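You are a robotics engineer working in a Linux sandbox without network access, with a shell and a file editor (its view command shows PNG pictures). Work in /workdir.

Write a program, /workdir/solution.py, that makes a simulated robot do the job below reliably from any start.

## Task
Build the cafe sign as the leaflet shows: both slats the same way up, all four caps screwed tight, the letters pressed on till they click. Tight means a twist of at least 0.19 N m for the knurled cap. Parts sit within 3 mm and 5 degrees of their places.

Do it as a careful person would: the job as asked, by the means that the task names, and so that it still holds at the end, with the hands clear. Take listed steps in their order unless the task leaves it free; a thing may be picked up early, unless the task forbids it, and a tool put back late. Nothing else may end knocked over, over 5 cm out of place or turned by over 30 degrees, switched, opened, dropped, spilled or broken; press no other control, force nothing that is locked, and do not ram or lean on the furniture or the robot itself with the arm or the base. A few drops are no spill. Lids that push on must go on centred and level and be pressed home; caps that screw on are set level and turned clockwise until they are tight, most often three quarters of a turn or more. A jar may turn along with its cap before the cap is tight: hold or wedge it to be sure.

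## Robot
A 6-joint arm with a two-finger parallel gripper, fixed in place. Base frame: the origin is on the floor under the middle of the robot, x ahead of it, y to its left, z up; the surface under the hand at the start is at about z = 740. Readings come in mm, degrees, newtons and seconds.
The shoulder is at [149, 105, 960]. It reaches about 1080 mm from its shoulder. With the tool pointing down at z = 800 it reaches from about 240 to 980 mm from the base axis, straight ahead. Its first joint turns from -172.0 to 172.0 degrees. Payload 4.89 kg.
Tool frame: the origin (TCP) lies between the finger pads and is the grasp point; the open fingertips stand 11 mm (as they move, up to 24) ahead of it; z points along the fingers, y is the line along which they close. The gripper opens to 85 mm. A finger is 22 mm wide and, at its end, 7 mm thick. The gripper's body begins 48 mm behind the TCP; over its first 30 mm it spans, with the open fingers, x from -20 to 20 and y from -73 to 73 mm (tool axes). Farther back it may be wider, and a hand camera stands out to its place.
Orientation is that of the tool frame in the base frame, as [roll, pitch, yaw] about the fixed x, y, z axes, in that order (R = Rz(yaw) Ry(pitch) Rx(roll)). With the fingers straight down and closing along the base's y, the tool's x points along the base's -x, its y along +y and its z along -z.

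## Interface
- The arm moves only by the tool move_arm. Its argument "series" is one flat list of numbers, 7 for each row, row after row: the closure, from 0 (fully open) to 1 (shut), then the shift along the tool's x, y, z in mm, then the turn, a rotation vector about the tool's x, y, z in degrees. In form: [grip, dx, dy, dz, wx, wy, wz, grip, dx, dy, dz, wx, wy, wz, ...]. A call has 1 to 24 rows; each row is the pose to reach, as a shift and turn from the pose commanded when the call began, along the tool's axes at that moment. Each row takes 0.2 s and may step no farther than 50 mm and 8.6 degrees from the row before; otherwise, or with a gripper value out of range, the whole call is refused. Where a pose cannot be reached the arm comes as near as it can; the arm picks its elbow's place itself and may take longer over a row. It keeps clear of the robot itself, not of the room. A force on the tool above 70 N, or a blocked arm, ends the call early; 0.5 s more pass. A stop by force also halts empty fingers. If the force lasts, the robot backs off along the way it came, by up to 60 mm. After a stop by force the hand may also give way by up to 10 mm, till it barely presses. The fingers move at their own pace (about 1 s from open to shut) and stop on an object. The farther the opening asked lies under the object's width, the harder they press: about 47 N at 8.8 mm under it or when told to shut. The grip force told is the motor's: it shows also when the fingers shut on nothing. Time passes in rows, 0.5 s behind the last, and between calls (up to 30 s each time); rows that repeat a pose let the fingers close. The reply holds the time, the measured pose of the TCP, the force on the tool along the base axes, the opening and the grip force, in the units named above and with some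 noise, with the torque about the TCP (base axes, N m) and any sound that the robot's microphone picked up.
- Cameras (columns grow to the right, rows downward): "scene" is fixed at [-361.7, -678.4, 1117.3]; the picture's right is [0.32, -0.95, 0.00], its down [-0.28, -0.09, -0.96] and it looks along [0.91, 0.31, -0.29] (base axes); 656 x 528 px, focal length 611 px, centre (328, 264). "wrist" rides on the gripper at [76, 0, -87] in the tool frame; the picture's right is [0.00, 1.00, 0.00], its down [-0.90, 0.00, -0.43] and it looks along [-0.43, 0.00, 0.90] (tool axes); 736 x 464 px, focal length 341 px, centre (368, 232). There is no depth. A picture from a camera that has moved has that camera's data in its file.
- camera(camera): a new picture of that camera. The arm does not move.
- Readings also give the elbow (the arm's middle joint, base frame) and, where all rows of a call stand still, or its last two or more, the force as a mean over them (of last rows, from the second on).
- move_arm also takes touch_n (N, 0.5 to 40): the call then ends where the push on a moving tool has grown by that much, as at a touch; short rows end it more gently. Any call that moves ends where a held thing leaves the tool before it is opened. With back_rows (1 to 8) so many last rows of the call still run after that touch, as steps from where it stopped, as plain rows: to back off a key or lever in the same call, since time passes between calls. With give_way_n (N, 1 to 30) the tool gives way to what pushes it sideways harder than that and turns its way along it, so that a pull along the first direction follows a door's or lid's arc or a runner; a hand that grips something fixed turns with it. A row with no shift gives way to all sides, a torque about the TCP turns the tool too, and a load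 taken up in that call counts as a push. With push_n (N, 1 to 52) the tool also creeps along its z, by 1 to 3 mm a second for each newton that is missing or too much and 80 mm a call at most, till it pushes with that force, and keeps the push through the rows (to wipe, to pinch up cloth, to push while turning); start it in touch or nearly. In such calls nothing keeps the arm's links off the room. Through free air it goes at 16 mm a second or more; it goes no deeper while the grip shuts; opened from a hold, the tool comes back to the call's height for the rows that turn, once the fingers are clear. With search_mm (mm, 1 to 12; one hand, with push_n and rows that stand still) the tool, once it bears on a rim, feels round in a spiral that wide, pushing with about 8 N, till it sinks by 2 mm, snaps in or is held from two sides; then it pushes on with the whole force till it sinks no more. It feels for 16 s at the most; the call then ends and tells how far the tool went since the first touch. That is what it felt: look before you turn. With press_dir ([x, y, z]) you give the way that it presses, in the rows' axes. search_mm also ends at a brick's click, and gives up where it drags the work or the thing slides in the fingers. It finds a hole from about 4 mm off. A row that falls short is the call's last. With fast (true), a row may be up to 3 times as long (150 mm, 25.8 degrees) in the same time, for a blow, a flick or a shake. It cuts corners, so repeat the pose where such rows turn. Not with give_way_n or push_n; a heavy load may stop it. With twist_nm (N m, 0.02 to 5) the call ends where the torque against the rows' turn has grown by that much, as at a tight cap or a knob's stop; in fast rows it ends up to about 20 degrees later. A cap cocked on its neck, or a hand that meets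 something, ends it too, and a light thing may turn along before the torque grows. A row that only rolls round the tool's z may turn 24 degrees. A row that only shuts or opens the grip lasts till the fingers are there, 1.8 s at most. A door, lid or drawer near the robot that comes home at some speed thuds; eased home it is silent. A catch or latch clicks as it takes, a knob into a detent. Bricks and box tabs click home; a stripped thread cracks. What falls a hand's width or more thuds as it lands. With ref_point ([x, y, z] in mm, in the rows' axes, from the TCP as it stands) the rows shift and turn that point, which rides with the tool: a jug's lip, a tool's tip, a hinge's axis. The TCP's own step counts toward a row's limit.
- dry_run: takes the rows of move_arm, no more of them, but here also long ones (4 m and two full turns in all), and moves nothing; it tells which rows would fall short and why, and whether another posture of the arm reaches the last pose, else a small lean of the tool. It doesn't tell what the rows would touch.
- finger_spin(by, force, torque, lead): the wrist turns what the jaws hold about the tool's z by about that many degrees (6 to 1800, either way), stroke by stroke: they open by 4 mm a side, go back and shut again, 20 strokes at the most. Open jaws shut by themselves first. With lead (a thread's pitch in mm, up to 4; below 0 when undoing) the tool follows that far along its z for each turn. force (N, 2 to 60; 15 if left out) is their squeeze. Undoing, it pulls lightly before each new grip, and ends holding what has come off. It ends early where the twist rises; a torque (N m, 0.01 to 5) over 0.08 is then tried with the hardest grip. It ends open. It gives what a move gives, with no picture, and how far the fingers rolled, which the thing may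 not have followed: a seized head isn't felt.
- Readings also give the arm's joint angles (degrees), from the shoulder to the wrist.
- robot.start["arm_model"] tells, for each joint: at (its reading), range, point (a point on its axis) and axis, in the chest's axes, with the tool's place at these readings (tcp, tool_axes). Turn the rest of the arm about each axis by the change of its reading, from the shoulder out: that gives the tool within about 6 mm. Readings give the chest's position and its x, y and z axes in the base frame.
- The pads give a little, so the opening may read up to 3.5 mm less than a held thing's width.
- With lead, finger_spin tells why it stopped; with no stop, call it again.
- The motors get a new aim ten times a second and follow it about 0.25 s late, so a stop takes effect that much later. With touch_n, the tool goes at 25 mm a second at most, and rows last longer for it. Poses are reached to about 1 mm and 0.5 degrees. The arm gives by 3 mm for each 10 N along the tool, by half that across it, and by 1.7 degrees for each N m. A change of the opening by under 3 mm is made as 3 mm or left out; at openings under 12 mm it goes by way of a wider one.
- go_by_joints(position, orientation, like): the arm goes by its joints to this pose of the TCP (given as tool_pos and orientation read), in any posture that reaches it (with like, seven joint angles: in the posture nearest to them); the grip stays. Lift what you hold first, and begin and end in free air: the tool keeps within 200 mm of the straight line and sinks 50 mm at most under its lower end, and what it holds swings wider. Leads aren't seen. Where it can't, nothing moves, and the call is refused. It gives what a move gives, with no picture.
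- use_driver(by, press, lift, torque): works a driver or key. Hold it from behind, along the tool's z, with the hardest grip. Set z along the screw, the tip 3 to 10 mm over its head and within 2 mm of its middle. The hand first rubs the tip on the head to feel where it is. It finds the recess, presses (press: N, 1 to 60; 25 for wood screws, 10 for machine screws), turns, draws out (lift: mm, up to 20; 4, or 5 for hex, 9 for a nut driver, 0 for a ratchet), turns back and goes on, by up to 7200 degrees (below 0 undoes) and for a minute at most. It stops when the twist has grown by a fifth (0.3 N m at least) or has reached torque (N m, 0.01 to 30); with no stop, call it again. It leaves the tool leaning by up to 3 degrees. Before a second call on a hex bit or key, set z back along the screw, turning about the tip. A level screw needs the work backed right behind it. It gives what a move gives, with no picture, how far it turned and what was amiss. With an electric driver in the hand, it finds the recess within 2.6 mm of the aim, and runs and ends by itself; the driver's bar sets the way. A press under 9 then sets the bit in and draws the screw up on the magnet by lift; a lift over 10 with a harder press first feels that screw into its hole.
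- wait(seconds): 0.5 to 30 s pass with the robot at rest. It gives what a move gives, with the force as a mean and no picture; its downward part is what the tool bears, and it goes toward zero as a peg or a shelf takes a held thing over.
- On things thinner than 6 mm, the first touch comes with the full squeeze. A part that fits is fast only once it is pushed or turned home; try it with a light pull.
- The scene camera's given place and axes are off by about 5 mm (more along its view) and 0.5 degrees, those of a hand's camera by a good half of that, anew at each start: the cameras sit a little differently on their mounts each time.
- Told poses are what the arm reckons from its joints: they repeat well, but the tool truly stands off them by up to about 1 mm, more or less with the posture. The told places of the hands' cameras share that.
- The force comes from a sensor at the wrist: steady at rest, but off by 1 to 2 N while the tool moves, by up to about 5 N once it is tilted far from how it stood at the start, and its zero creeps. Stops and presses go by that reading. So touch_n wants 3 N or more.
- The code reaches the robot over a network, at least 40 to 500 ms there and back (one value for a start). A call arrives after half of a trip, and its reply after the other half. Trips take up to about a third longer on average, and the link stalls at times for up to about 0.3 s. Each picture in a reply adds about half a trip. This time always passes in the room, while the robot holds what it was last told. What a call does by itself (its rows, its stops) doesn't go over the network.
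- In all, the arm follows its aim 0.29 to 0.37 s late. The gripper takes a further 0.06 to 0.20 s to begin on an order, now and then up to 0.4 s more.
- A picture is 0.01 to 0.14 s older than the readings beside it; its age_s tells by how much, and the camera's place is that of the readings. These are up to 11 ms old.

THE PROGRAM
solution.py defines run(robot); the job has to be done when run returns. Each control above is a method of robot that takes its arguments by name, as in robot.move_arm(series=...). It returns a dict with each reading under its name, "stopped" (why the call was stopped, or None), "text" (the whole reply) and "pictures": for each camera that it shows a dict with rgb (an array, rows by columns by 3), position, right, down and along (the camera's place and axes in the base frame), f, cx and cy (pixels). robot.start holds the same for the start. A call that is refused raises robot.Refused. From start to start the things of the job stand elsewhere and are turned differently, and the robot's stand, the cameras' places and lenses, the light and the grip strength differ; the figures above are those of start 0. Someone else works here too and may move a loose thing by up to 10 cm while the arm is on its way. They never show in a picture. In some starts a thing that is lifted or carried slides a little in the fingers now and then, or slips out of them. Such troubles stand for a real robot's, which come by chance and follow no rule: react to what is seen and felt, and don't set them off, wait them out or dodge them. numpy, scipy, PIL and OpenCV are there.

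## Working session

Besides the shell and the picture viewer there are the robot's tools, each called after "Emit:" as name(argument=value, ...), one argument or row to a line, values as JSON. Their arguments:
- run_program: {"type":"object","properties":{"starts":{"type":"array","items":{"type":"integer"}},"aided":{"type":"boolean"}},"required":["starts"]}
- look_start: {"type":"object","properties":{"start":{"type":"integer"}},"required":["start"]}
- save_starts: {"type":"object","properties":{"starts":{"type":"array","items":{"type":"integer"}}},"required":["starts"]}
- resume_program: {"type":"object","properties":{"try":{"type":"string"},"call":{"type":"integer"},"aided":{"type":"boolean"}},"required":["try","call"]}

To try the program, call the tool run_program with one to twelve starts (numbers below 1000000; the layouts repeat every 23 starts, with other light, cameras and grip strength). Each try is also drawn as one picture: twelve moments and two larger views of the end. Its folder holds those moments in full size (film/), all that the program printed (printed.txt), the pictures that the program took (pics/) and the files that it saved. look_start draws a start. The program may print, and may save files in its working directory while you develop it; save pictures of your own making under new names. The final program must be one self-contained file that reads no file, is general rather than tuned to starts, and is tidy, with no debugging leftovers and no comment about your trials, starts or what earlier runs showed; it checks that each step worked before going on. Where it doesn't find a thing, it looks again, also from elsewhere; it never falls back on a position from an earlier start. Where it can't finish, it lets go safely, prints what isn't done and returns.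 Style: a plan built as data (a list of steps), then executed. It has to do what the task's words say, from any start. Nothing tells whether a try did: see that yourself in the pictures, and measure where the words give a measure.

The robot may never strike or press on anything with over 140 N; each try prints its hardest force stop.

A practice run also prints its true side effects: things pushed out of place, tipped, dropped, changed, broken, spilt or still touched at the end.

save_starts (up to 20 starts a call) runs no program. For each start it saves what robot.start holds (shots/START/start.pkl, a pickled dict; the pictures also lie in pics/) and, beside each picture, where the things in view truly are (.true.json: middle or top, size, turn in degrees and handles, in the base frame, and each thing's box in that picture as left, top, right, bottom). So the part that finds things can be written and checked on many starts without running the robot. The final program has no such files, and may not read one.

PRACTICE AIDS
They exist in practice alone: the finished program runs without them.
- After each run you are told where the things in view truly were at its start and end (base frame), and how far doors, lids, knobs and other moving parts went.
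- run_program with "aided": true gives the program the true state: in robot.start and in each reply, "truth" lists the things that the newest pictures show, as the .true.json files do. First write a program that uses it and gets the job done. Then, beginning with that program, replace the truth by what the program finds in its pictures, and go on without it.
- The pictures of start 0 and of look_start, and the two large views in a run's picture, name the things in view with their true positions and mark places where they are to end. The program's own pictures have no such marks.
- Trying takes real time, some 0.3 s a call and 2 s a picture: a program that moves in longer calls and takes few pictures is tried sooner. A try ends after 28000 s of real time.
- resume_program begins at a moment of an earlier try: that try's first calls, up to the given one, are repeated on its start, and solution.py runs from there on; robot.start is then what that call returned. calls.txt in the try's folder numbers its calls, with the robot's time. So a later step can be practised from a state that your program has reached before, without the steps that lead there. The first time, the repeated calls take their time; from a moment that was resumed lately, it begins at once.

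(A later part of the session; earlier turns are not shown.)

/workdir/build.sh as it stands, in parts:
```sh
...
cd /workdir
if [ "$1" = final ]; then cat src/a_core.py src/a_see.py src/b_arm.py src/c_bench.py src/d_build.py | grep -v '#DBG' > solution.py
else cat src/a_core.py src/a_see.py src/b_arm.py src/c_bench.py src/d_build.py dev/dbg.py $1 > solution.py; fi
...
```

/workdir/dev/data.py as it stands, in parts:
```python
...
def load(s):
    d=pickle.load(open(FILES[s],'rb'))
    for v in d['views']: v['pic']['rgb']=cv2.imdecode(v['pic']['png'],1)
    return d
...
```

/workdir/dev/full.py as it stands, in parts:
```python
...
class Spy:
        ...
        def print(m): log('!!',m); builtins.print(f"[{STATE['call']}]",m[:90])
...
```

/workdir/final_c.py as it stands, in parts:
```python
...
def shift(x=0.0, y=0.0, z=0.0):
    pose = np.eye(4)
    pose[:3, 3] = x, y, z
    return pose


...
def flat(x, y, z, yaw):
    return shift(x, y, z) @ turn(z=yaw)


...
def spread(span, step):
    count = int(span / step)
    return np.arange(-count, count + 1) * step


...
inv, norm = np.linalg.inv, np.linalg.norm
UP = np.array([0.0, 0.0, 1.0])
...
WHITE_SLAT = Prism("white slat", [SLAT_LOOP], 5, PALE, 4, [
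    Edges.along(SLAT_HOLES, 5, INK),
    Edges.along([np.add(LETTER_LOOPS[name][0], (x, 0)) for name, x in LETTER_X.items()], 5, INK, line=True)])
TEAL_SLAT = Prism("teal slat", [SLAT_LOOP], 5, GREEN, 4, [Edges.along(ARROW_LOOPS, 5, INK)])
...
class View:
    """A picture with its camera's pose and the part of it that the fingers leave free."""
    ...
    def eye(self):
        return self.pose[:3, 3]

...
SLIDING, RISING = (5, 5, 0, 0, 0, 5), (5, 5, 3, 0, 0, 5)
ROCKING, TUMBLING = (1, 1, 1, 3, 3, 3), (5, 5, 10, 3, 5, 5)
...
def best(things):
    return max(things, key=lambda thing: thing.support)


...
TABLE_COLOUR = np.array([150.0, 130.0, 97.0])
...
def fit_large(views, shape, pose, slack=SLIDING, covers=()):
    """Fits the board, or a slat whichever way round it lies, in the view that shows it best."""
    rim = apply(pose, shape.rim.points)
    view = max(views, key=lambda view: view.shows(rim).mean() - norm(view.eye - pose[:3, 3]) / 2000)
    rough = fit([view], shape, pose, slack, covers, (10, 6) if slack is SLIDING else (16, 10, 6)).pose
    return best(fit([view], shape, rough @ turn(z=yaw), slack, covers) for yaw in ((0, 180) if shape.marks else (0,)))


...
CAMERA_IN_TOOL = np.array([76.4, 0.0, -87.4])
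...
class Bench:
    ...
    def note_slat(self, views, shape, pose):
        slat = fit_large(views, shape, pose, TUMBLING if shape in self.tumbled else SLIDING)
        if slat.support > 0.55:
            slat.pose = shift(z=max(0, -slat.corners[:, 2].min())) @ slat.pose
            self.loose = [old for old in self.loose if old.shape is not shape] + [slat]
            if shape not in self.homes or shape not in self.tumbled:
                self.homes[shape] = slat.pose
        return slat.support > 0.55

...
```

```bash
cd /workdir && awk 'BEGIN{p=0;n=0}{if ($1>140 && $1<345) printf "%s:%s(%.1f) ", $1, substr($4,1,1), $2-p; p=$2; if ($4=="camera") {n++; if ($1>140 && $1<345) printf "[pic %d]\n", n}}' runs/050_start327/calls.txt | sed 's/[0-9]*:w([0-9.]*) //g; s/[0-9]*:c([0-9.]*) //g'; ls runs/050_start327/pics | sed -n 5,8p
```

```text
[pic 37]
143:m(6.5) 144:m(0.8) 146:m(1.9) 147:m(1.4) [pic 38]
150:m(1.5) 152:m(4.0) [pic 39]
155:m(1.5) 156:m(5.5) [pic 40]
159:m(1.5) 160:m(2.6) [pic 41]
163:m(1.3) [pic 42]
166:m(5.8) 167:m(1.7) [pic 43]
170:m(3.5) [pic 44]
173:m(3.3) [pic 45]
176:m(3.5) [pic 46]
179:m(6.0) 181:m(1.8) 182:m(1.5) [pic 47]
185:m(1.5) 187:m(2.6) [pic 48]
190:m(1.5) 191:m(5.4) [pic 49]
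194:m(1.7) 195:m(2.8) [pic 50]
198:m(3.6) [pic 51]
201:m(2.0) 203:m(1.8) 204:m(1.5) [pic 52]
207:m(1.5) 209:m(3.1) [pic 53]
212:m(1.6) 213:m(1.0) 214:m(1.3) 215:m(1.1) 216:m(1.2) 217:m(1.6) 218:m(1.1) [pic 54]
221:m(17.6) [pic 55]
224:m(2.0) [pic 56]
227:m(1.1) 228:m(1.1) 229:m(0.9) 230:m(1.0) 231:m(0.9) 232:m(1.1) 233:m(0.8) 234:m(1.1) 235:m(0.8) 236:m(1.1) 237:m(1.3) 238:m(1.5) 239:m(1.2) [pic 57]
242:m(17.6) [pic 58]
245:m(2.2) [pic 59]
248:m(1.1) 249:m(1.1) 250:m(1.2) 251:m(1.1) 252:m(1.3) 253:m(1.0) 254:m(1.3) 255:m(1.5) 256:m(1.2) [pic 60]
259:m(17.6) [pic 61]
262:m(2.2) [pic 62]
265:m(1.1) 266:m(1.1) 267:m(1.2) 268:m(1.1) 269:m(1.3) 270:m(1.4) 271:m(1.2) [pic 63]
274:m(17.6) [pic 64]
277:m(2.2) [pic 65]
280:m(1.1) 281:m(1.1) 282:m(0.9) 283:m(1.0) 284:m(0.9) 285:m(1.0) 286:m(0.9) 287:m(1.1) 288:m(0.8) 289:m(1.1) 290:m(0.9) 291:m(1.0) 292:m(0.9) 293:m(1.0) 294:m(1.3) 295:m(1.1) 296:m(1.3) 297:m(1.0) 298:m(1.3) 299:m(1.0) 300:m(1.3) 301:m(1.1) 302:m(1.2) 303:m(1.6) 304:m(1.0) [pic 66]
307:m(17.5) [pic 67]
311:m(3.2) 312:m(2.1) 313:m(1.4) 314:m(1.5) 315:m(3.5) [pic 68]
318:m(3.6) [pic 69]
321:m(2.5) [pic 70]
324:m(3.2) [pic 71]
327:m(2.0) 329:m(1.9) 330:m(1.6) [pic 72]
333:m(1.5) 335:m(3.0) [pic 73]
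338:m(1.6) 339:m(3.2) [pic 74]
342:m(1.8) 343:m(3.8) 003_wrist.json
003_wrist.png
007_wrist.json
007_wrist.png
```

```bash
cd /workdir && python3 - <<'EOF'
import glob,cv2,numpy as np
f=sorted(glob.glob('runs/050_start327/pics/*wrist.png'))
ims=[]
for k in (50,53,55,67,70,73):
    im=cv2.imread(f[k]); cv2.putText(im,str(k),(10,30),0,1,(0,255,255),2); ims.append(im)
cv2.imwrite('/tmp/v327.png',np.vstack([np.hstack(ims[i:i+2]) for i in (0,2,4)]))
EOF
```

```text
(no output)
```

View /tmp/v327.png

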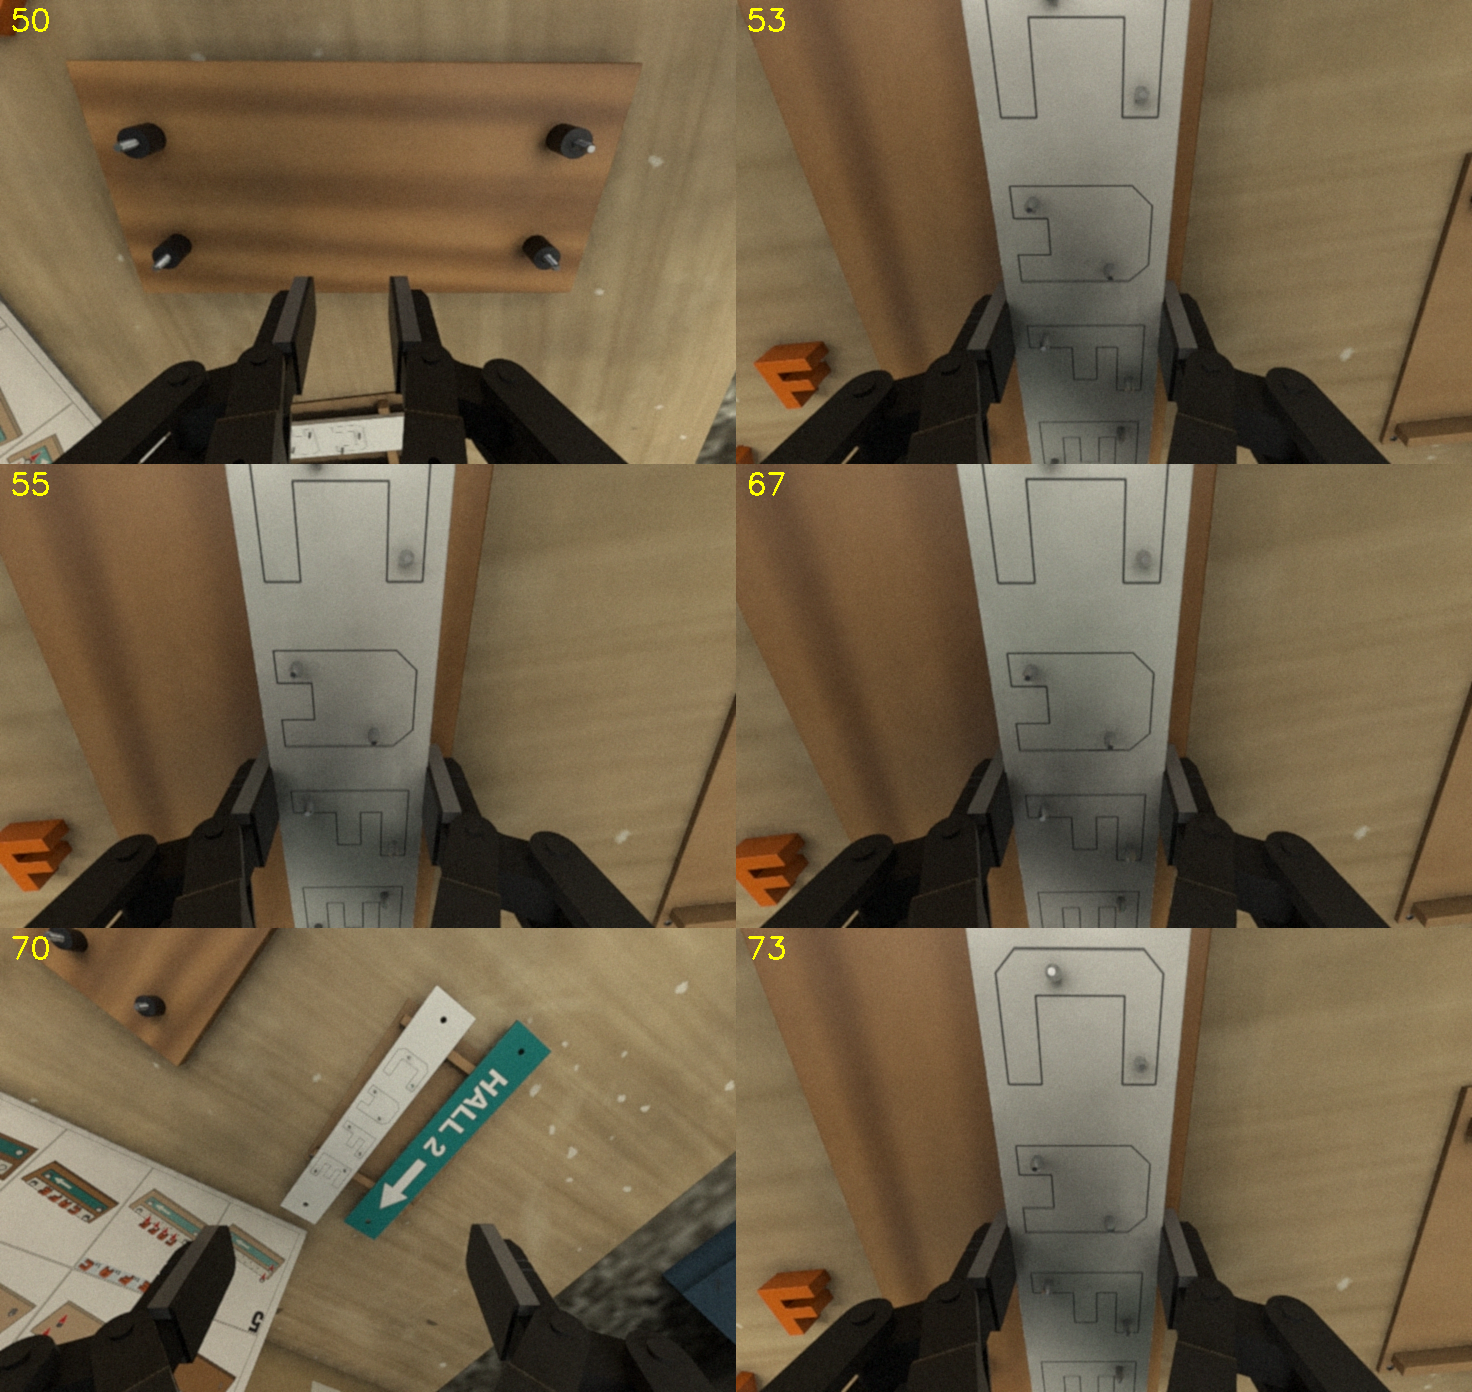

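```bash
cd /workdir && cat dev/finalpics.py | head -50; python3 - <<'EOF'
import glob,cv2,json,numpy as np
f=sorted(glob.glob('runs/050_start327/pics/*wrist.png'))
for k in (51,52,53,55,71,72,73,74): print(k,json.load(open(f[k][:-3]+'json'))['position'])
ims=[]
for k in (51,52,71,72):
    im=cv2.imread(f[k]); cv2.putText(im,str(k),(10,30),0,1,(0,255,255),2); ims.append(im)
cv2.imwrite('/tmp/v327b.png',np.vstack([np.hstack(ims[i:i+2]) for i in (0,2)]))
EOF
```

```text
exec(open('dev/fake.py').read())
import json
def final_views(run,ref,k=40):
    v0=getview(ref,k); d=v0.d; p=d['pic']
    C=shift(*p['position']); C[:3,:3]=np.c_[p['right'],p['down'],p['along']]
    Rm=C[:3,:3].T@d['tool'][:3,:3]; off=d['tool'][:3,3]-(C[:3,3]-d['tool'][:3,:3]@CAMERA_IN_TOOL)
    out={}
    for f in glob.glob(f'runs/{run}/pics/*_wrist.png'):
        j=json.load(open(f[:-3]+'json')); j['rgb']=cv2.imread(f)[:,:,::-1]
        T=np.eye(4); T[:3,:3]=np.c_[j['right'],j['down'],j['along']]@Rm; T[:3,3]=j['position']-T[:3,:3]@CAMERA_IN_TOOL+off*[0,0,1]
        out[int(f.split('/')[-1].split('_')[0])]=View(j,d['camera'],d['gain'],T,85)
    return dict(sorted(out.items()))
51 [689.3, 456.7, 933.5]
52 [660.0, 462.2, 853.4]
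53 [531.7, 250.7, 903.4]
55 [532.9, 249.0, 888.7]
71 [678.2, 459.2, 935.5]
72 [648.1, 462.4, 855.1]
73 [529.7, 252.1, 904.7]
74 [530.4, 252.0, 877.1]
```

View /tmp/v327b.png

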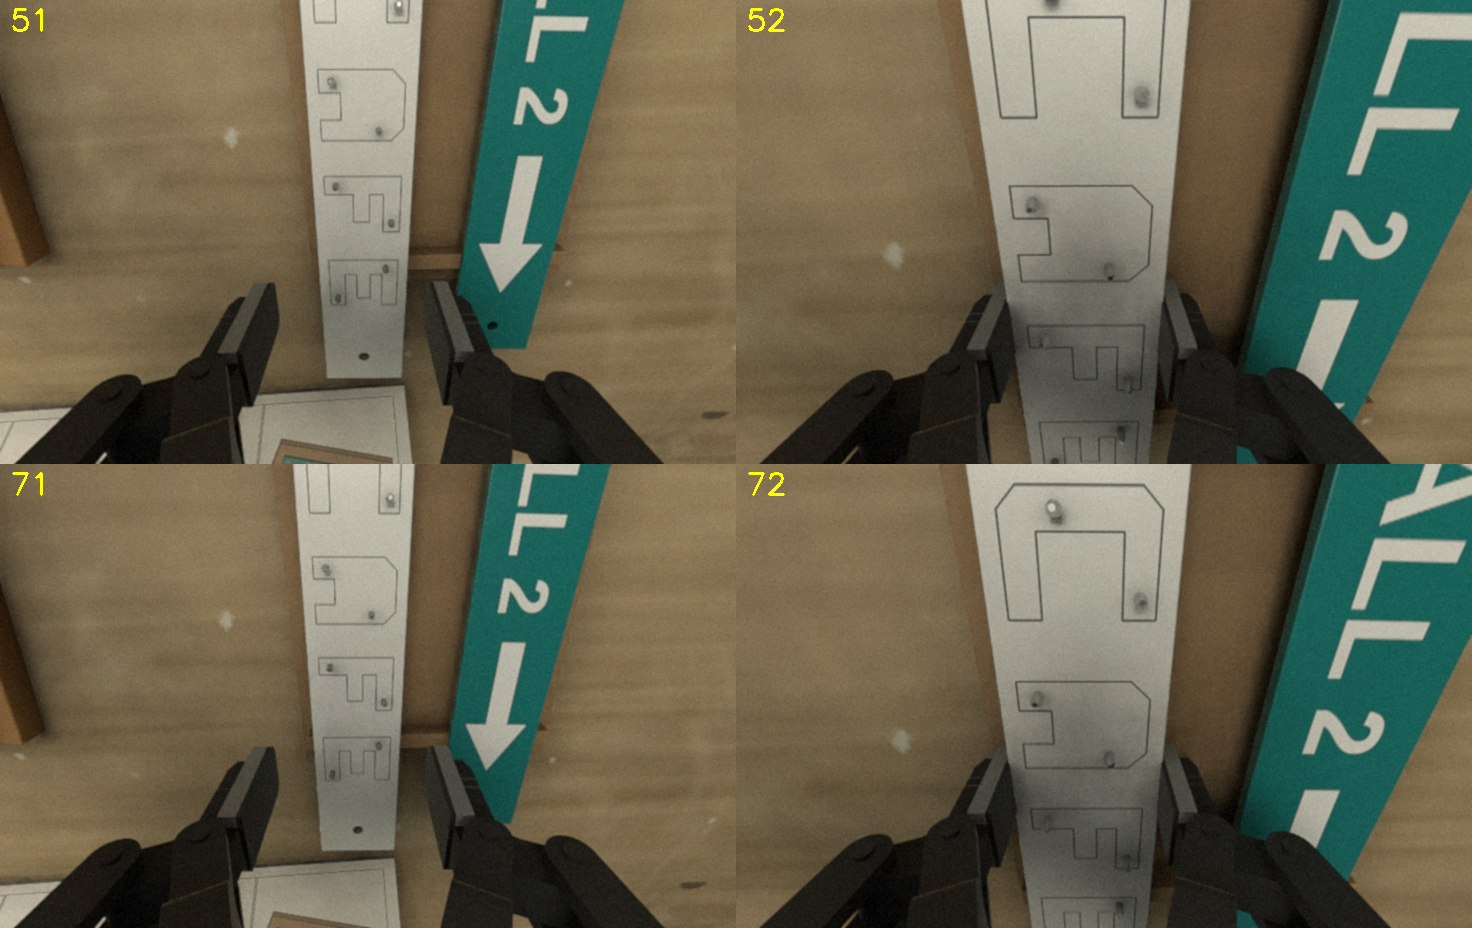

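```bash
cd /workdir && md5sum solution.py final_c.py && export OMP_NUM_THREADS=1 OPENBLAS_NUM_THREADS=1 && cat > /tmp/t.py <<'EOF'
exec(open('final_c.py').read())
import glob,json
np.set_printoptions(suppress=True,precision=2)
f=sorted(glob.glob('runs/050_start327/pics/*wrist.png'))
Rc=np.array([[0,1,0],[-0.9,0,-0.4357],[-0.4357,0,0.9]]).T
def V(k,w):
    j=json.load(open(f[k][:-3]+'json')); j['rgb']=cv2.imread(f[k])[:,:,::-1]
    T=np.eye(4); T[:3,:3]=np.c_[j['right'],j['down'],j['along']]@Rc.T; T[:3,3]=j['position']-T[:3,:3]@CAMERA_IN_TOOL-UP*740
    g=TABLE_COLOUR/np.median(cv2.imread(f[51])[20:250,100:250,::-1].reshape(-1,3),0)
    return View(j,shift(*CAMERA_IN_TOOL@Rc),g,T,w)
v=V(51,57)
for shape,true in ((WHITE_SLAT,flat(725,460,16,-2)),(TEAL_SLAT,flat(701,546,16,-3))):
  for x in range(-24,25,4):
    p=true@shift(x)
    a=fit_large([v],shape,p); b=best(fit_large([v],shape,p@shift(s)) for s in spread(20,5))
    print(shape.name,x,'single %.1f %.2f'%((inv(true)@a.pose)[0,3],a.support),' several %.1f %.2f'%((inv(true)@b.pose)[0,3],b.support))
EOF
time python3 /tmp/t.py
```

```text
f044576a6afc4908ea1a7723b7907c9c  solution.py
f044576a6afc4908ea1a7723b7907c9c  final_c.py
white slat -24 single -22.4 0.26  several -44.3 0.36
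white slat -20 single -22.4 0.25  several -44.3 0.37
white slat -16 single -16.2 0.29  several 5.7 0.43
white slat -12 single -12.5 0.27  several 5.7 0.43
white slat -8 single -5.5 0.21  several 5.7 0.43
white slat -4 single -4.2 0.27  several 5.7 0.43
white slat 0 single 1.0 0.24  several 5.7 0.43
white slat 4 single 5.7 0.43  several 5.7 0.43
white slat 8 single 5.7 0.43  several 5.7 0.43
white slat 12 single 11.5 0.24  several 5.7 0.43
white slat 16 single 15.8 0.25  several 5.7 0.43
white slat 20 single 23.8 0.28  several 5.7 0.43
white slat 24 single 23.8 0.28  several 5.7 0.43
teal slat -24 single -25.6 0.16  several -20.1 0.20
teal slat -20 single -22.1 0.18  several -30.7 0.20
teal slat -16 single -15.9 0.18  several 6.3 0.68
teal slat -12 single -13.3 0.07  several 6.3 0.67
teal slat -8 single -5.6 0.12  several 6.3 0.67
teal slat -4 single -5.6 0.12  several 6.3 0.67
teal slat 0 single -0.0 0.10  several 6.3 0.67
teal slat 4 single 6.3 0.68  several 6.3 0.68
teal slat 8 single 6.3 0.67  several 6.3 0.67
teal slat 12 single 6.4 0.39  several 6.3 0.67
teal slat 16 single 15.1 0.10  several 6.3 0.67
teal slat 20 single 18.0 0.11  several 6.3 0.67
teal slat 24 single 26.9 0.11  several 6.3 0.68
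real	0m7.202s
user	0m7.079s
sys	0m0.040s
```

```bash
cd /workdir && python3 - <<'EOF'
p='src/c_bench.py'; s=open(p).read()
a='''        slat = fit_large(views, shape, pose, TUMBLING if shape in self.tumbled else SLIDING)
'''
b='''        """Notes a slat if it lies about there. Its long edges fit anywhere along it, so several places are tried."""
        slack = TUMBLING if shape in self.tumbled else SLIDING
        slat = best(fit_large(views, shape, pose @ shift(x), slack) for x in spread(20, 5))
'''
assert s.count(a)==1
open(p,'w').write(s.replace(a,b))
EOF
./build.sh final && cp solution.py final_d.py && rm -rf src_051 && cp -r src src_051; diff final_c.py solution.py; awk 'length>120' solution.py; grep -c -E "DBG|Spy|truth" solution.py; md5sum solution.py
```

```text
1860 solution.py
1071c1071,1073
<         slat = fit_large(views, shape, pose, TUMBLING if shape in self.tumbled else SLIDING)
---
>         """Notes a slat if it lies about there. Its long edges fit anywhere along it, so several places are tried."""
>         slack = TUMBLING if shape in self.tumbled else SLIDING
>         slat = best(fit_large(views, shape, pose @ shift(x), slack) for x in spread(20, 5))
0
f36cbc43ba464cb6f10d540088a901eb  solution.py
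```

Emit:
run_program(
  starts=[334,335,336,337,338,339,340,341,342,343,344,350],
)

```text
start 334: the program ran to its end; ended at 1245 s after 674 calls; force stops 0; side effects: none; picture: runs/051_start334/film.png
truly, at the start (base frame, mm): sign backboard middle [455.0, 629.0, 766.0], turned -45.0 degrees; sign spacer middle [672.0, 257.0, 750.0], turned -26.0 degrees; sign spacer middle [712.0, 292.0, 750.0], turned 50.0 degrees; sign spacer middle [692.0, 191.0, 750.0], turned 155.0 degrees; sign spacer middle [726.0, 247.0, 750.0], turned 53.0 degrees; teal arrow slat middle [233.0, 867.0, 758.0], turned 47.0 degrees; white letter slat middle [328.0, 840.0, 761.0], turned 48.0 degrees; knurled cap middle [814.0, 479.0, 748.0], turned -82.0 degrees; knurled cap middle [443.0, 352.0, 748.0], turned -153.0 degrees; knurled cap middle [659.0, 696.0, 748.0], turned 30.0 degrees; knurled cap middle [663.0, 417.0, 748.0], turned 147.0 degrees; raised f letter middle [406.0, 472.0, 747.0], turned -18.0 degrees; raised e letter middle [729.0, 590.0, 747.0], turned 93.0 degrees; raised c letter middle [709.0, 490.0, 747.0], turned 152.0 degrees; raised a letter middle [840.0, 557.0, 747.0], turned 80.0 degrees
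truly, at the end (base frame, mm): sign backboard middle [469.0, 611.0, 766.0], turned -44.0 degrees; sign spacer middle [538.0, 489.0, 768.0], turned -169.0 degrees; sign spacer middle [594.0, 546.0, 768.0], turned 134.0 degrees; teal arrow slat middle [441.0, 583.0, 780.0], turned -44.0 degrees; white letter slat middle [496.0, 640.0, 783.0], turned -44.0 degrees; knurled cap middle [400.0, 734.0, 791.0], turned -118.0 degrees; knurled cap middle [344.0, 676.0, 791.0], turned -150.0 degrees; knurled cap middle [538.0, 488.0, 791.0], turned 26.0 degrees; knurled cap middle [593.0, 546.0, 791.0], turned -142.0 degrees; raised f letter middle [514.0, 622.0, 791.0], turned -44.0 degrees; raised e letter middle [550.0, 588.0, 791.0], turned -44.0 degrees; raised c letter middle [443.0, 692.0, 791.0], turned -44.0 degrees; raised a letter middle [478.0, 657.0, 791.0], turned -44.0 degrees
The sign is built.

start 335: the program ran to its end; ended at 1387 s after 639 calls; force stops 0; side effects: none; picture: runs/051_start335/film.png
truly, at the start (base frame, mm): sign backboard middle [411.0, 512.0, 766.0], turned -93.0 degrees; sign spacer middle [653.0, 306.0, 750.0], turned 160.0 degrees; sign spacer middle [685.0, 357.0, 750.0], turned 10.0 degrees; sign spacer middle [505.0, 244.0, 750.0], turned 142.0 degrees; sign spacer middle [643.0, 407.0, 750.0], turned 144.0 degrees; teal arrow slat middle [340.0, 897.0, 758.0], turned 45.0 degrees; white letter slat middle [372.0, 821.0, 761.0], turned 47.0 degrees; knurled cap middle [688.0, 461.0, 748.0], turned -147.0 degrees; knurled cap middle [920.0, 198.0, 748.0], turned 106.0 degrees; knurled cap middle [573.0, 742.0, 748.0], turned -105.0 degrees; knurled cap middle [848.0, 335.0, 748.0], turned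 72.0 degrees; raised f letter middle [796.0, 238.0, 747.0], turned -55.0 degrees; raised e letter middle [693.0, 588.0, 747.0], turned 39.0 degrees; raised c letter middle [648.0, 679.0, 747.0], turned 139.0 degrees; raised a letter middle [947.0, 542.0, 747.0], turned 12.0 degrees
truly, at the end (base frame, mm): sign backboard middle [410.0, 511.0, 766.0], turned -93.0 degrees; sign spacer middle [364.0, 378.0, 768.0], turned 174.0 degrees; sign spacer middle [444.0, 374.0, 768.0], turned 166.0 degrees; teal arrow slat middle [450.0, 509.0, 780.0], turned 87.0 degrees; white letter slat middle [370.0, 513.0, 783.0], turned 87.0 degrees; knurled cap middle [444.0, 374.0, 791.0], turned -144.0 degrees; knurled cap middle [376.0, 648.0, 791.0], turned 138.0 degrees; knurled cap middle [456.0, 644.0, 791.0], turned -34.0 degrees; knurled cap middle [364.0, 378.0, 791.0], turned 96.0 degrees; raised f letter middle [371.0, 538.0, 791.0], turned 87.0 degrees; raised e letter middle [373.0, 588.0, 791.0], turned 87.0 degrees; raised c letter middle [366.0, 438.0, 791.0], turned 88.0 degrees; raised a letter middle [369.0, 488.0, 791.0], turned 87.0 degrees
The sign is built.

start 336: the program ran to its end; ended at 1242 s after 622 calls; force stops 0; side effects: none; picture: runs/051_start336/film.png
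truly, at the start (base frame, mm): sign backboard middle [527.0, 607.0, 766.0], turned -61.0 degrees; sign spacer middle [855.0, 318.0, 750.0], turned 156.0 degrees; sign spacer middle [757.0, 195.0, 750.0], turned 162.0 degrees; sign spacer middle [699.0, 406.0, 750.0], turned 170.0 degrees; sign spacer middle [737.0, 502.0, 750.0], turned -73.0 degrees; teal arrow slat middle [281.0, 844.0, 758.0], turned 46.0 degrees; white letter slat middle [323.0, 771.0, 761.0], turned 41.0 degrees; knurled cap middle [341.0, 507.0, 748.0], turned -71.0 degrees; knurled cap middle [484.0, 289.0, 748.0], turned -153.0 degrees; knurled cap middle [806.0, 548.0, 748.0], turned -61.0 degrees; knurled cap middle [710.0, 267.0, 748.0], turned 24.0 degrees; raised f letter middle [638.0, 297.0, 747.0], turned -73.0 degrees; raised e letter middle [924.0, 442.0, 747.0], turned -157.0 degrees; raised c letter middle [432.0, 403.0, 747.0], turned -7.0 degrees; raised a letter middle [760.0, 349.0, 747.0], turned -52.0 degrees
truly, at the end (base frame, mm): sign backboard middle [526.0, 607.0, 766.0], turned -61.0 degrees; sign spacer middle [557.0, 469.0, 768.0], turned -174.0 degrees; sign spacer middle [627.0, 508.0, 768.0], turned -136.0 degrees; teal arrow slat middle [491.0, 587.0, 780.0], turned -61.0 degrees; white letter slat middle [561.0, 626.0, 783.0], turned -61.0 degrees; knurled cap middle [627.0, 508.0, 791.0], turned -55.0 degrees; knurled cap middle [426.0, 706.0, 791.0], turned -154.0 degrees; knurled cap middle [557.0, 469.0, 791.0], turned -61.0 degrees; knurled cap middle [496.0, 744.0, 791.0], turned -7.0 degrees; raised f letter middle [573.0, 604.0, 791.0], turned -61.0 degrees; raised e letter middle [597.0, 560.0, 791.0], turned -61.0 degrees; raised c letter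 middle [525.0, 692.0, 791.0], turned -61.0 degrees; raised a letter middle [549.0, 648.0, 791.0], turned -61.0 degrees
The sign is built.

start 337: the program ran to its end; ended at 1515 s after 767 calls; force stops 0; side effects: none; picture: runs/051_start337/film.png
truly, at the start (base frame, mm): sign backboard middle [433.0, 637.0, 766.0], turned -51.0 degrees; sign spacer middle [697.0, 422.0, 750.0], turned 41.0 degrees; sign spacer middle [420.0, 458.0, 750.0], turned -47.0 degrees; sign spacer middle [832.0, 349.0, 750.0], turned -157.0 degrees; sign spacer middle [268.0, 511.0, 750.0], turned -124.0 degrees; teal arrow slat middle [176.0, 884.0, 758.0], turned 45.0 degrees; white letter slat middle [254.0, 841.0, 761.0], turned 39.0 degrees; knurled cap middle [525.0, 396.0, 748.0], turned -122.0 degrees; knurled cap middle [591.0, 285.0, 748.0], turned -138.0 degrees; knurled cap middle [634.0, 152.0, 748.0], turned -161.0 degrees; knurled cap middle [642.0, 416.0, 748.0], turned 59.0 degrees; raised f letter middle [618.0, 651.0, 747.0], turned -140.0 degrees; raised e letter middle [680.0, 312.0, 747.0], turned -113.0 degrees; raised c letter middle [309.0, 304.0, 747.0], turned 40.0 degrees; raised a letter middle [740.0, 529.0, 747.0], turned 162.0 degrees
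truly, at the end (base frame, mm): sign backboard middle [433.0, 635.0, 766.0], turned -51.0 degrees; sign spacer middle [485.0, 505.0, 768.0], turned 61.0 degrees; sign spacer middle [317.0, 716.0, 768.0], turned -176.0 degrees; sign spacer middle [380.0, 766.0, 768.0], turned 177.0 degrees; sign spacer middle [548.0, 555.0, 768.0], turned -89.0 degrees; teal arrow slat middle [402.0, 610.0, 780.0], turned -51.0 degrees; white letter slat middle [464.0, 660.0, 783.0], turned -52.0 degrees; knurled cap middle [486.0, 505.0, 791.0], turned -112.0 degrees; knurled cap middle [380.0, 766.0, 791.0], turned -174.0 degrees; knurled cap middle [318.0, 716.0, 791.0], turned -136.0 degrees; knurled cap middle [548.0, 555.0, 791.0], turned 124.0 degrees; raised f letter middle [479.0, 641.0, 791.0], turned -52.0 degrees; raised e letter middle [510.0, 601.0, 791.0], turned -52.0 degrees; raised c letter middle [417.0, 719.0, 791.0], turned -52.0 degrees; raised a letter middle [448.0, 680.0, 791.0], turned -52.0 degrees
Setback: stopped in row 12: the held thing left the tool; the commanded pose is now the measured one
Setback: stopped in row 7: the held thing left the tool; the commanded pose is now the measured one
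Setback: the fingers did not get the cap
The sign is built.

start 338: the program ran to its end; ended at 1184 s after 632 calls; force stops 0; side effects: none; picture: runs/051_start338/film.png
truly, at the start (base frame, mm): sign backboard middle [395.0, 541.0, 766.0], turned 124.0 degrees; sign spacer middle [611.0, 583.0, 750.0], turned -150.0 degrees; sign spacer middle [570.0, 329.0, 750.0], turned -142.0 degrees; sign spacer middle [631.0, 251.0, 750.0], turned 104.0 degrees; sign spacer middle [455.0, 175.0, 750.0], turned -69.0 degrees; teal arrow slat middle [177.0, 813.0, 758.0], turned 45.0 degrees; white letter slat middle [209.0, 740.0, 761.0], turned 46.0 degrees; knurled cap middle [583.0, 185.0, 748.0], turned -112.0 degrees; knurled cap middle [356.0, 321.0, 748.0], turned -14.0 degrees; knurled cap middle [706.0, 557.0, 748.0], turned -150.0 degrees; knurled cap middle [691.0, 236.0, 748.0], turned 77.0 degrees; raised f letter middle [536.0, 230.0, 747.0], turned 106.0 degrees; raised e letter middle [721.0, 349.0, 747.0], turned -100.0 degrees; raised c letter middle [764.0, 261.0, 747.0], turned 159.0 degrees; raised a letter middle [729.0, 457.0, 747.0], turned 82.0 degrees
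truly, at the end (base frame, mm): sign backboard middle [394.0, 541.0, 766.0], turned 124.0 degrees; sign spacer middle [504.0, 452.0, 768.0], turned 173.0 degrees; sign spacer middle [438.0, 407.0, 768.0], turned -44.0 degrees; teal arrow slat middle [361.0, 519.0, 780.0], turned -55.0 degrees; white letter slat middle [426.0, 564.0, 783.0], turned -56.0 degrees; knurled cap middle [504.0, 453.0, 791.0], turned -51.0 degrees; knurled cap middle [438.0, 407.0, 791.0], turned -18.0 degrees; knurled cap middle [285.0, 630.0, 791.0], turned -149.0 degrees; knurled cap middle [351.0, 675.0, 791.0], turned 45.0 degrees; raised f letter middle [441.0, 543.0, 791.0], turned -56.0 degrees; raised e letter middle [469.0, 502.0, 791.0], turned -56.0 degrees; raised c letter middle [384.0, 626.0, 791.0], turned -55.0 degrees; raised a letter middle [412.0, 584.0, 791.0], turned -56.0 degrees
The sign is built.

start 339: the program ran to its end; ended at 1515 s after 779 calls; force stops 0; side effects: none; picture: runs/051_start339/film.png
truly, at the start (base frame, mm): sign backboard middle [509.0, 527.0, 766.0], turned -41.0 degrees; sign spacer middle [514.0, 161.0, 750.0], turned -70.0 degrees; sign spacer middle [608.0, 123.0, 750.0], turned -119.0 degrees; sign spacer middle [687.0, 346.0, 750.0], turned 20.0 degrees; sign spacer middle [622.0, 289.0, 750.0], turned -19.0 degrees; teal arrow slat middle [315.0, 810.0, 758.0], turned 41.0 degrees; white letter slat middle [402.0, 764.0, 761.0], turned 45.0 degrees; knurled cap middle [792.0, 204.0, 748.0], turned -120.0 degrees; knurled cap middle [726.0, 314.0, 748.0], turned 158.0 degrees; knurled cap middle [548.0, 201.0, 748.0], turned 129.0 degrees; knurled cap middle [913.0, 307.0, 748.0], turned 44.0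 degrees; raised f letter middle [720.0, 525.0, 747.0], turned 6.0 degrees; raised e letter middle [804.0, 509.0, 747.0], turned 147.0 degrees; raised c letter middle [604.0, 671.0, 747.0], turned -27.0 degrees; raised a letter middle [903.0, 436.0, 747.0], turned -88.0 degrees
truly, at the end (base frame, mm): sign backboard middle [509.0, 526.0, 766.0], turned -41.0 degrees; sign spacer middle [381.0, 585.0, 768.0], turned 45.0 degrees; sign spacer middle [433.0, 645.0, 768.0], turned -35.0 degrees; teal arrow slat middle [482.0, 497.0, 780.0], turned -41.0 degrees; white letter slat middle [535.0, 555.0, 783.0], turned -41.0 degrees; knurled cap middle [583.0, 407.0, 791.0], turned -91.0 degrees; knurled cap middle [381.0, 585.0, 791.0], turned -165.0 degrees; knurled cap middle [636.0, 467.0, 791.0], turned -161.0 degrees; knurled cap middle [434.0, 645.0, 791.0], turned 28.0 degrees; raised f letter middle [554.0, 539.0, 791.0], turned -42.0 degrees; raised e letter middle [591.0, 506.0, 791.0], turned -41.0 degrees; raised c letter middle [479.0, 605.0, 791.0], turned -42.0 degrees; raised a letter middle [516.0, 572.0, 791.0], turned -41.0 degrees
Setback: the fingers did not get the spacer
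Setback: stopped in row 5: the held thing left the tool; the commanded pose is now the measured one
The sign is built.

start 340: the program ran to its end; ended at 1720 s after 784 calls; force stops 0; side effects: none; picture: runs/051_start340/film.png
truly, at the start (base frame, mm): sign backboard middle [369.0, 511.0, 766.0], turned 30.0 degrees; sign spacer middle [686.0, 445.0, 750.0], turned 72.0 degrees; sign spacer middle [840.0, 588.0, 750.0], turned -76.0 degrees; sign spacer middle [627.0, 177.0, 750.0], turned -173.0 degrees; sign spacer middle [646.0, 647.0, 750.0], turned -169.0 degrees; teal arrow slat middle [247.0, 884.0, 758.0], turned 45.0 degrees; white letter slat middle [313.0, 828.0, 761.0], turned 49.0 degrees; knurled cap middle [767.0, 396.0, 748.0], turned 113.0 degrees; knurled cap middle [550.0, 376.0, 748.0], turned 113.0 degrees; knurled cap middle [649.0, 499.0, 748.0], turned 42.0 degrees; knurled cap middle [784.0, 278.0, 748.0], turned 11.0 degrees; raised f letter middle [596.0, 613.0, 747.0], turned 3.0 degrees; raised e letter middle [685.0, 241.0, 747.0], turned 53.0 degrees; raised c letter middle [699.0, 594.0, 747.0], turned 137.0 degrees; raised a letter middle [439.0, 778.0, 747.0], turned -69.0 degrees
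truly, at the end (base frame, mm): sign backboard middle [368.0, 511.0, 766.0], turned 30.0 degrees; sign spacer middle [505.0, 545.0, 768.0], turned -32.0 degrees; sign spacer middle [271.0, 409.0, 768.0], turned -112.0 degrees; teal arrow slat middle [388.0, 477.0, 780.0], turned 30.0 degrees; white letter slat middle [348.0, 546.0, 783.0], turned 30.0 degrees; knurled cap middle [465.0, 614.0, 791.0], turned 74.0 degrees; knurled cap middle [231.0, 478.0, 791.0], turned 97.0 degrees; knurled cap middle [271.0, 409.0, 791.0], turned 63.0 degrees; knurled cap middle [505.0, 545.0, 791.0], turned 72.0 degrees; raised f letter middle [369.0, 559.0, 791.0], turned 30.0 degrees; raised e letter middle [413.0, 584.0, 791.0], turned 30.0 degrees; raised c letter middle [283.0, 508.0, 791.0], turned 31.0 degrees; raised a letter middle [326.0, 533.0, 791.0], turned 30.0 degrees
Setback: the fingers did not get the spacer
Setback: the spacer is no longer in the fingers
Setback: stopped in row 8: the held thing left the tool; the commanded pose is now the measured one
The sign is built.

start 341: the program ran to its end; ended at 1462 s after 788 calls; force stops 0; side effects: none; picture: runs/051_start341/film.png
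truly, at the start (base frame, mm): sign backboard middle [390.0, 511.0, 766.0], turned -132.0 degrees; sign spacer middle [696.0, 588.0, 750.0], turned 103.0 degrees; sign spacer middle [666.0, 328.0, 750.0], turned -119.0 degrees; sign spacer middle [622.0, 377.0, 750.0], turned -156.0 degrees; sign spacer middle [943.0, 566.0, 750.0], turned -127.0 degrees; teal arrow slat middle [340.0, 824.0, 758.0], turned 46.0 degrees; white letter slat middle [388.0, 747.0, 761.0], turned 42.0 degrees; knurled cap middle [810.0, 131.0, 748.0], turned 177.0 degrees; knurled cap middle [609.0, 247.0, 748.0], turned 30.0 degrees; knurled cap middle [737.0, 338.0, 748.0], turned 137.0 degrees; knurled cap middle [639.0, 424.0, 748.0], turned 30.0 degrees; raised f letter middle [586.0, 334.0, 747.0], turned -118.0 degrees; raised e letter middle [740.0, 420.0, 747.0], turned 154.0 degrees; raised c letter middle [607.0, 700.0, 747.0], turned 11.0 degrees; raised a letter middle [789.0, 527.0, 747.0], turned 6.0 degrees
truly, at the end (base frame, mm): sign backboard middle [391.0, 510.0, 766.0], turned -132.0 degrees; sign spacer middle [453.0, 637.0, 768.0], turned 69.0 degrees; sign spacer middle [329.0, 384.0, 768.0], turned -86.0 degrees; sign spacer middle [270.0, 438.0, 768.0], turned -128.0 degrees; sign spacer middle [512.0, 583.0, 768.0], turned -94.0 degrees; teal arrow slat middle [421.0, 484.0, 780.0], turned 48.0 degrees; white letter slat middle [362.0, 537.0, 783.0], turned 48.0 degrees; knurled cap middle [512.0, 583.0, 791.0], turned -100.0 degrees; knurled cap middle [330.0, 384.0, 791.0], turned 56.0 degrees; knurled cap middle [271.0, 438.0, 791.0], turned 140.0 degrees; knurled cap middle [452.0, 637.0, 791.0], turned -7.0 degrees; raised f letter middle [379.0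, 556.0, 791.0], turned 48.0 degrees; raised e letter middle [412.0, 593.0, 791.0], turned 48.0 degrees; raised c letter middle [311.0, 482.0, 791.0], turned 48.0 degrees; raised a letter middle [345.0, 519.0, 791.0], turned 48.0 degrees
Setback: the fingers did not get the spacer
The sign is built.

start 342: the program ran to its end; ended at 1140 s after 640 calls; force stops 0; side effects: none; picture: runs/051_start342/film.png
truly, at the start (base frame, mm): sign backboard middle [658.0, 464.0, 766.0], turned 136.0 degrees; sign spacer middle [660.0, 223.0, 750.0], turned -171.0 degrees; sign spacer middle [603.0, 318.0, 750.0], turned -180.0 degrees; sign spacer middle [935.0, 323.0, 750.0], turned -127.0 degrees; sign spacer middle [793.0, 506.0, 750.0], turned -100.0 degrees; teal arrow slat middle [332.0, 756.0, 758.0], turned 44.0 degrees; white letter slat middle [422.0, 712.0, 761.0], turned 42.0 degrees; knurled cap middle [866.0, 366.0, 748.0], turned 67.0 degrees; knurled cap middle [780.0, 153.0, 748.0], turned -57.0 degrees; knurled cap middle [679.0, 142.0, 748.0], turned 128.0 degrees; knurled cap middle [525.0, 268.0, 748.0], turned -108.0 degrees; raised f letter middle [856.0, 11.0, 747.0], turned -87.0 degrees; raised e letter middle [749.0, 209.0, 747.0], turned 177.0 degrees; raised c letter middle [877.0, 294.0, 747.0], turned -113.0 degrees; raised a letter middle [912.0, 123.0, 747.0], turned -59.0 degrees
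truly, at the end (base frame, mm): sign backboard middle [657.0, 464.0, 766.0], turned 136.0 degrees; sign spacer middle [783.0, 399.0, 768.0], turned -109.0 degrees; sign spacer middle [727.0, 341.0, 768.0], turned -79.0 degrees; teal arrow slat middle [630.0, 436.0, 780.0], turned -44.0 degrees; white letter slat middle [684.0, 493.0, 783.0], turned -43.0 degrees; knurled cap middle [532.0, 528.0, 791.0], turned 40.0 degrees; knurled cap middle [782.0, 400.0, 791.0], turned 26.0 degrees; knurled cap middle [587.0, 586.0, 791.0], turned 120.0 degrees; knurled cap middle [727.0, 342.0, 791.0], turned -90.0 degrees; raised f letter middle [702.0, 476.0, 791.0], turned -44.0 degrees; raised e letter middle [739.0, 442.0, 791.0], turned -43.0 degrees; raised c letter middle [630.0, 545.0, 791.0], turned -43.0 degrees; raised a letter middle [666.0, 510.0, 791.0], turned -43.0 degrees
The sign is built.

start 343: the program ran to its end; ended at 1396 s after 682 calls; force stops 0; side effects: none; picture: runs/051_start343/film.png
truly, at the start (base frame, mm): sign backboard middle [565.0, 471.0, 766.0], turned -143.0 degrees; sign spacer middle [817.0, 310.0, 750.0], turned 32.0 degrees; sign spacer middle [703.0, 40.0, 750.0], turned -116.0 degrees; sign spacer middle [593.0, 289.0, 750.0], turned -10.0 degrees; sign spacer middle [721.0, 316.0, 750.0], turned 136.0 degrees; teal arrow slat middle [359.0, 771.0, 758.0], turned 43.0 degrees; white letter slat middle [417.0, 714.0, 761.0], turned 45.0 degrees; knurled cap middle [930.0, 160.0, 748.0], turned 142.0 degrees; knurled cap middle [438.0, 284.0, 748.0], turned -77.0 degrees; knurled cap middle [751.0, 218.0, 748.0], turned 110.0 degrees; knurled cap middle [606.0, 61.0, 748.0], turned 45.0 degrees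; raised f letter middle [883.0, 127.0, 747.0], turned -114.0 degrees; raised e letter middle [604.0, 198.0, 747.0], turned 18.0 degrees; raised c letter middle [1028.0, 381.0, 747.0], turned -159.0 degrees; raised a letter middle [842.0, 178.0, 747.0], turned -35.0 degrees
truly, at the end (base frame, mm): sign backboard middle [564.0, 466.0, 766.0], turned -143.0 degrees; sign spacer middle [648.0, 579.0, 768.0], turned 15.0 degrees; sign spacer middle [481.0, 353.0, 768.0], turned 9.0 degrees; sign spacer middle [696.0, 515.0, 768.0], turned -165.0 degrees; teal arrow slat middle [589.0, 434.0, 780.0], turned 37.0 degrees; white letter slat middle [540.0, 497.0, 783.0], turned 37.0 degrees; knurled cap middle [433.0, 416.0, 791.0], turned 175.0 degrees; knurled cap middle [648.0, 579.0, 791.0], turned -118.0 degrees; knurled cap middle [481.0, 353.0, 791.0], turned 113.0 degrees; knurled cap middle [696.0, 515.0, 791.0], turned 126.0 degrees; raised f letter middle [560.0, 512.0, 791.0], turned 37.0 degrees; raised e letter middle [600.0, 542.0, 791.0], turned 37.0 degrees; raised c letter middle [480.0, 452.0, 791.0], turned 37.0 degrees; raised a letter middle [520.0, 482.0, 791.0], turned 37.0 degrees
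Setback: the fingers did not get the cap
The sign is built.

start 344: the program ran to its end; ended at 1337 s after 679 calls; force stops 0; side effects: none; picture: runs/051_start344/film.png
truly, at the start (base frame, mm): sign backboard middle [467.0, 608.0, 766.0], turned -45.0 degrees; sign spacer middle [373.0, 515.0, 750.0], turned 52.0 degrees; sign spacer middle [692.0, 223.0, 750.0], turned 62.0 degrees; sign spacer middle [516.0, 726.0, 750.0], turned 162.0 degrees; sign spacer middle [644.0, 498.0, 750.0], turned 115.0 degrees; teal arrow slat middle [247.0, 884.0, 758.0], turned 45.0 degrees; white letter slat middle [301.0, 842.0, 761.0], turned 45.0 degrees; knurled cap middle [705.0, 542.0, 748.0], turned 131.0 degrees; knurled cap middle [711.0, 96.0, 748.0], turned 16.0 degrees; knurled cap middle [794.0, 414.0, 748.0], turned 150.0 degrees; knurled cap middle [709.0, 379.0, 748.0], turned 116.0 degrees; raised f letter middle [595.0, 398.0, 747.0], turned 37.0 degrees; raised e letter middle [667.0, 314.0, 747.0], turned 111.0 degrees; raised c letter middle [772.0, 586.0, 747.0], turned -18.0 degrees; raised a letter middle [600.0, 705.0, 747.0], turned -13.0 degrees
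truly, at the end (base frame, mm): sign backboard middle [467.0, 608.0, 766.0], turned -45.0 degrees; sign spacer middle [400.0, 732.0, 768.0], turned 64.0 degrees; sign spacer middle [343.0, 677.0, 768.0], turned 157.0 degrees; teal arrow slat middle [438.0, 580.0, 780.0], turned -46.0 degrees; white letter slat middle [495.0, 636.0, 783.0], turned -45.0 degrees; knurled cap middle [590.0, 540.0, 791.0], turned 180.0 degrees; knurled cap middle [400.0, 733.0, 791.0], turned 15.0 degrees; knurled cap middle [343.0, 676.0, 791.0], turned 167.0 degrees; knurled cap middle [533.0, 484.0, 791.0], turned 135.0 degrees; raised f letter middle [513.0, 618.0, 791.0], turned -45.0 degrees; raised e letter middle [548.0, 583.0, 791.0], turned -46.0 degrees; raised c letter middle [443.0, 690.0, 791.0], turned -45.0 degrees; raised a letter middle [478.0, 654.0, 791.0], turned -45.0 degrees
Setback: the fingers did not get the letter C
Setback: stopped in row 4: the held thing left the tool; the commanded pose is now the measured one
The sign is built.

start 350: the program ran to its end; ended at 1318 s after 662 calls; force stops 0; side effects: none; picture: runs/051_start350/film.png
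truly, at the start (base frame, mm): sign backboard middle [599.0, 202.0, 766.0], turned -9.0 degrees; sign spacer middle [555.0, -285.0, 750.0], turned 44.0 degrees; sign spacer middle [868.0, 88.0, 750.0], turned -124.0 degrees; sign spacer middle [923.0, 9.0, 750.0], turned -170.0 degrees; sign spacer middle [608.0, 33.0, 750.0], turned 62.0 degrees; teal arrow slat middle [701.0, 546.0, 758.0], turned -3.0 degrees; white letter slat middle [725.0, 460.0, 761.0], turned -2.0 degrees; knurled cap middle [690.0, -143.0, 748.0], turned -9.0 degrees; knurled cap middle [516.0, 2.0, 748.0], turned 114.0 degrees; knurled cap middle [640.0, -54.0, 748.0], turned 4.0 degrees; knurled cap middle [953.0, -39.0, 748.0], turned -21.0 degrees; raised f letter middle [670.0, 47.0, 747.0], turned 87.0 degrees; raised e letter middle [744.0, -66.0, 747.0], turned 153.0 degrees; raised c letter middle [800.0, 49.0, 747.0], turned -138.0 degrees; raised a letter middle [522.0, -185.0, 747.0], turned 95.0 degrees
truly, at the end (base frame, mm): sign backboard middle [598.0, 202.0, 766.0], turned -9.0 degrees; sign spacer middle [725.0, 141.0, 768.0], turned -89.0 degrees; sign spacer middle [458.0, 183.0, 768.0], turned -133.0 degrees; teal arrow slat middle [592.0, 162.0, 780.0], turned -9.0 degrees; white letter slat middle [605.0, 241.0, 783.0], turned -9.0 degrees; knurled cap middle [459.0, 184.0, 791.0], turned 22.0 degrees; knurled cap middle [725.0, 141.0, 791.0], turned 159.0 degrees; knurled cap middle [738.0, 220.0, 791.0], turned -56.0 degrees; knurled cap middle [471.0, 263.0, 791.0], turned -41.0 degrees; raised f letter middle [629.0, 237.0, 791.0], turned -9.0 degrees; raised e letter middle [679.0, 229.0, 791.0], turned -9.0 degrees; raised c letter middle [531.0,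 253.0, 791.0], turned -9.0 degrees; raised a letter middle [580.0, 245.0, 791.0], turned -9.0 degrees
Setback: the fingers did not get the spacer
The sign is built.
```

```bash
cd /workdir && md5sum solution.py final_d.py && wc -l solution.py
```

```text
f36cbc43ba464cb6f10d540088a901eb  solution.py
f36cbc43ba464cb6f10d540088a901eb  final_d.py
1860 solution.py
```

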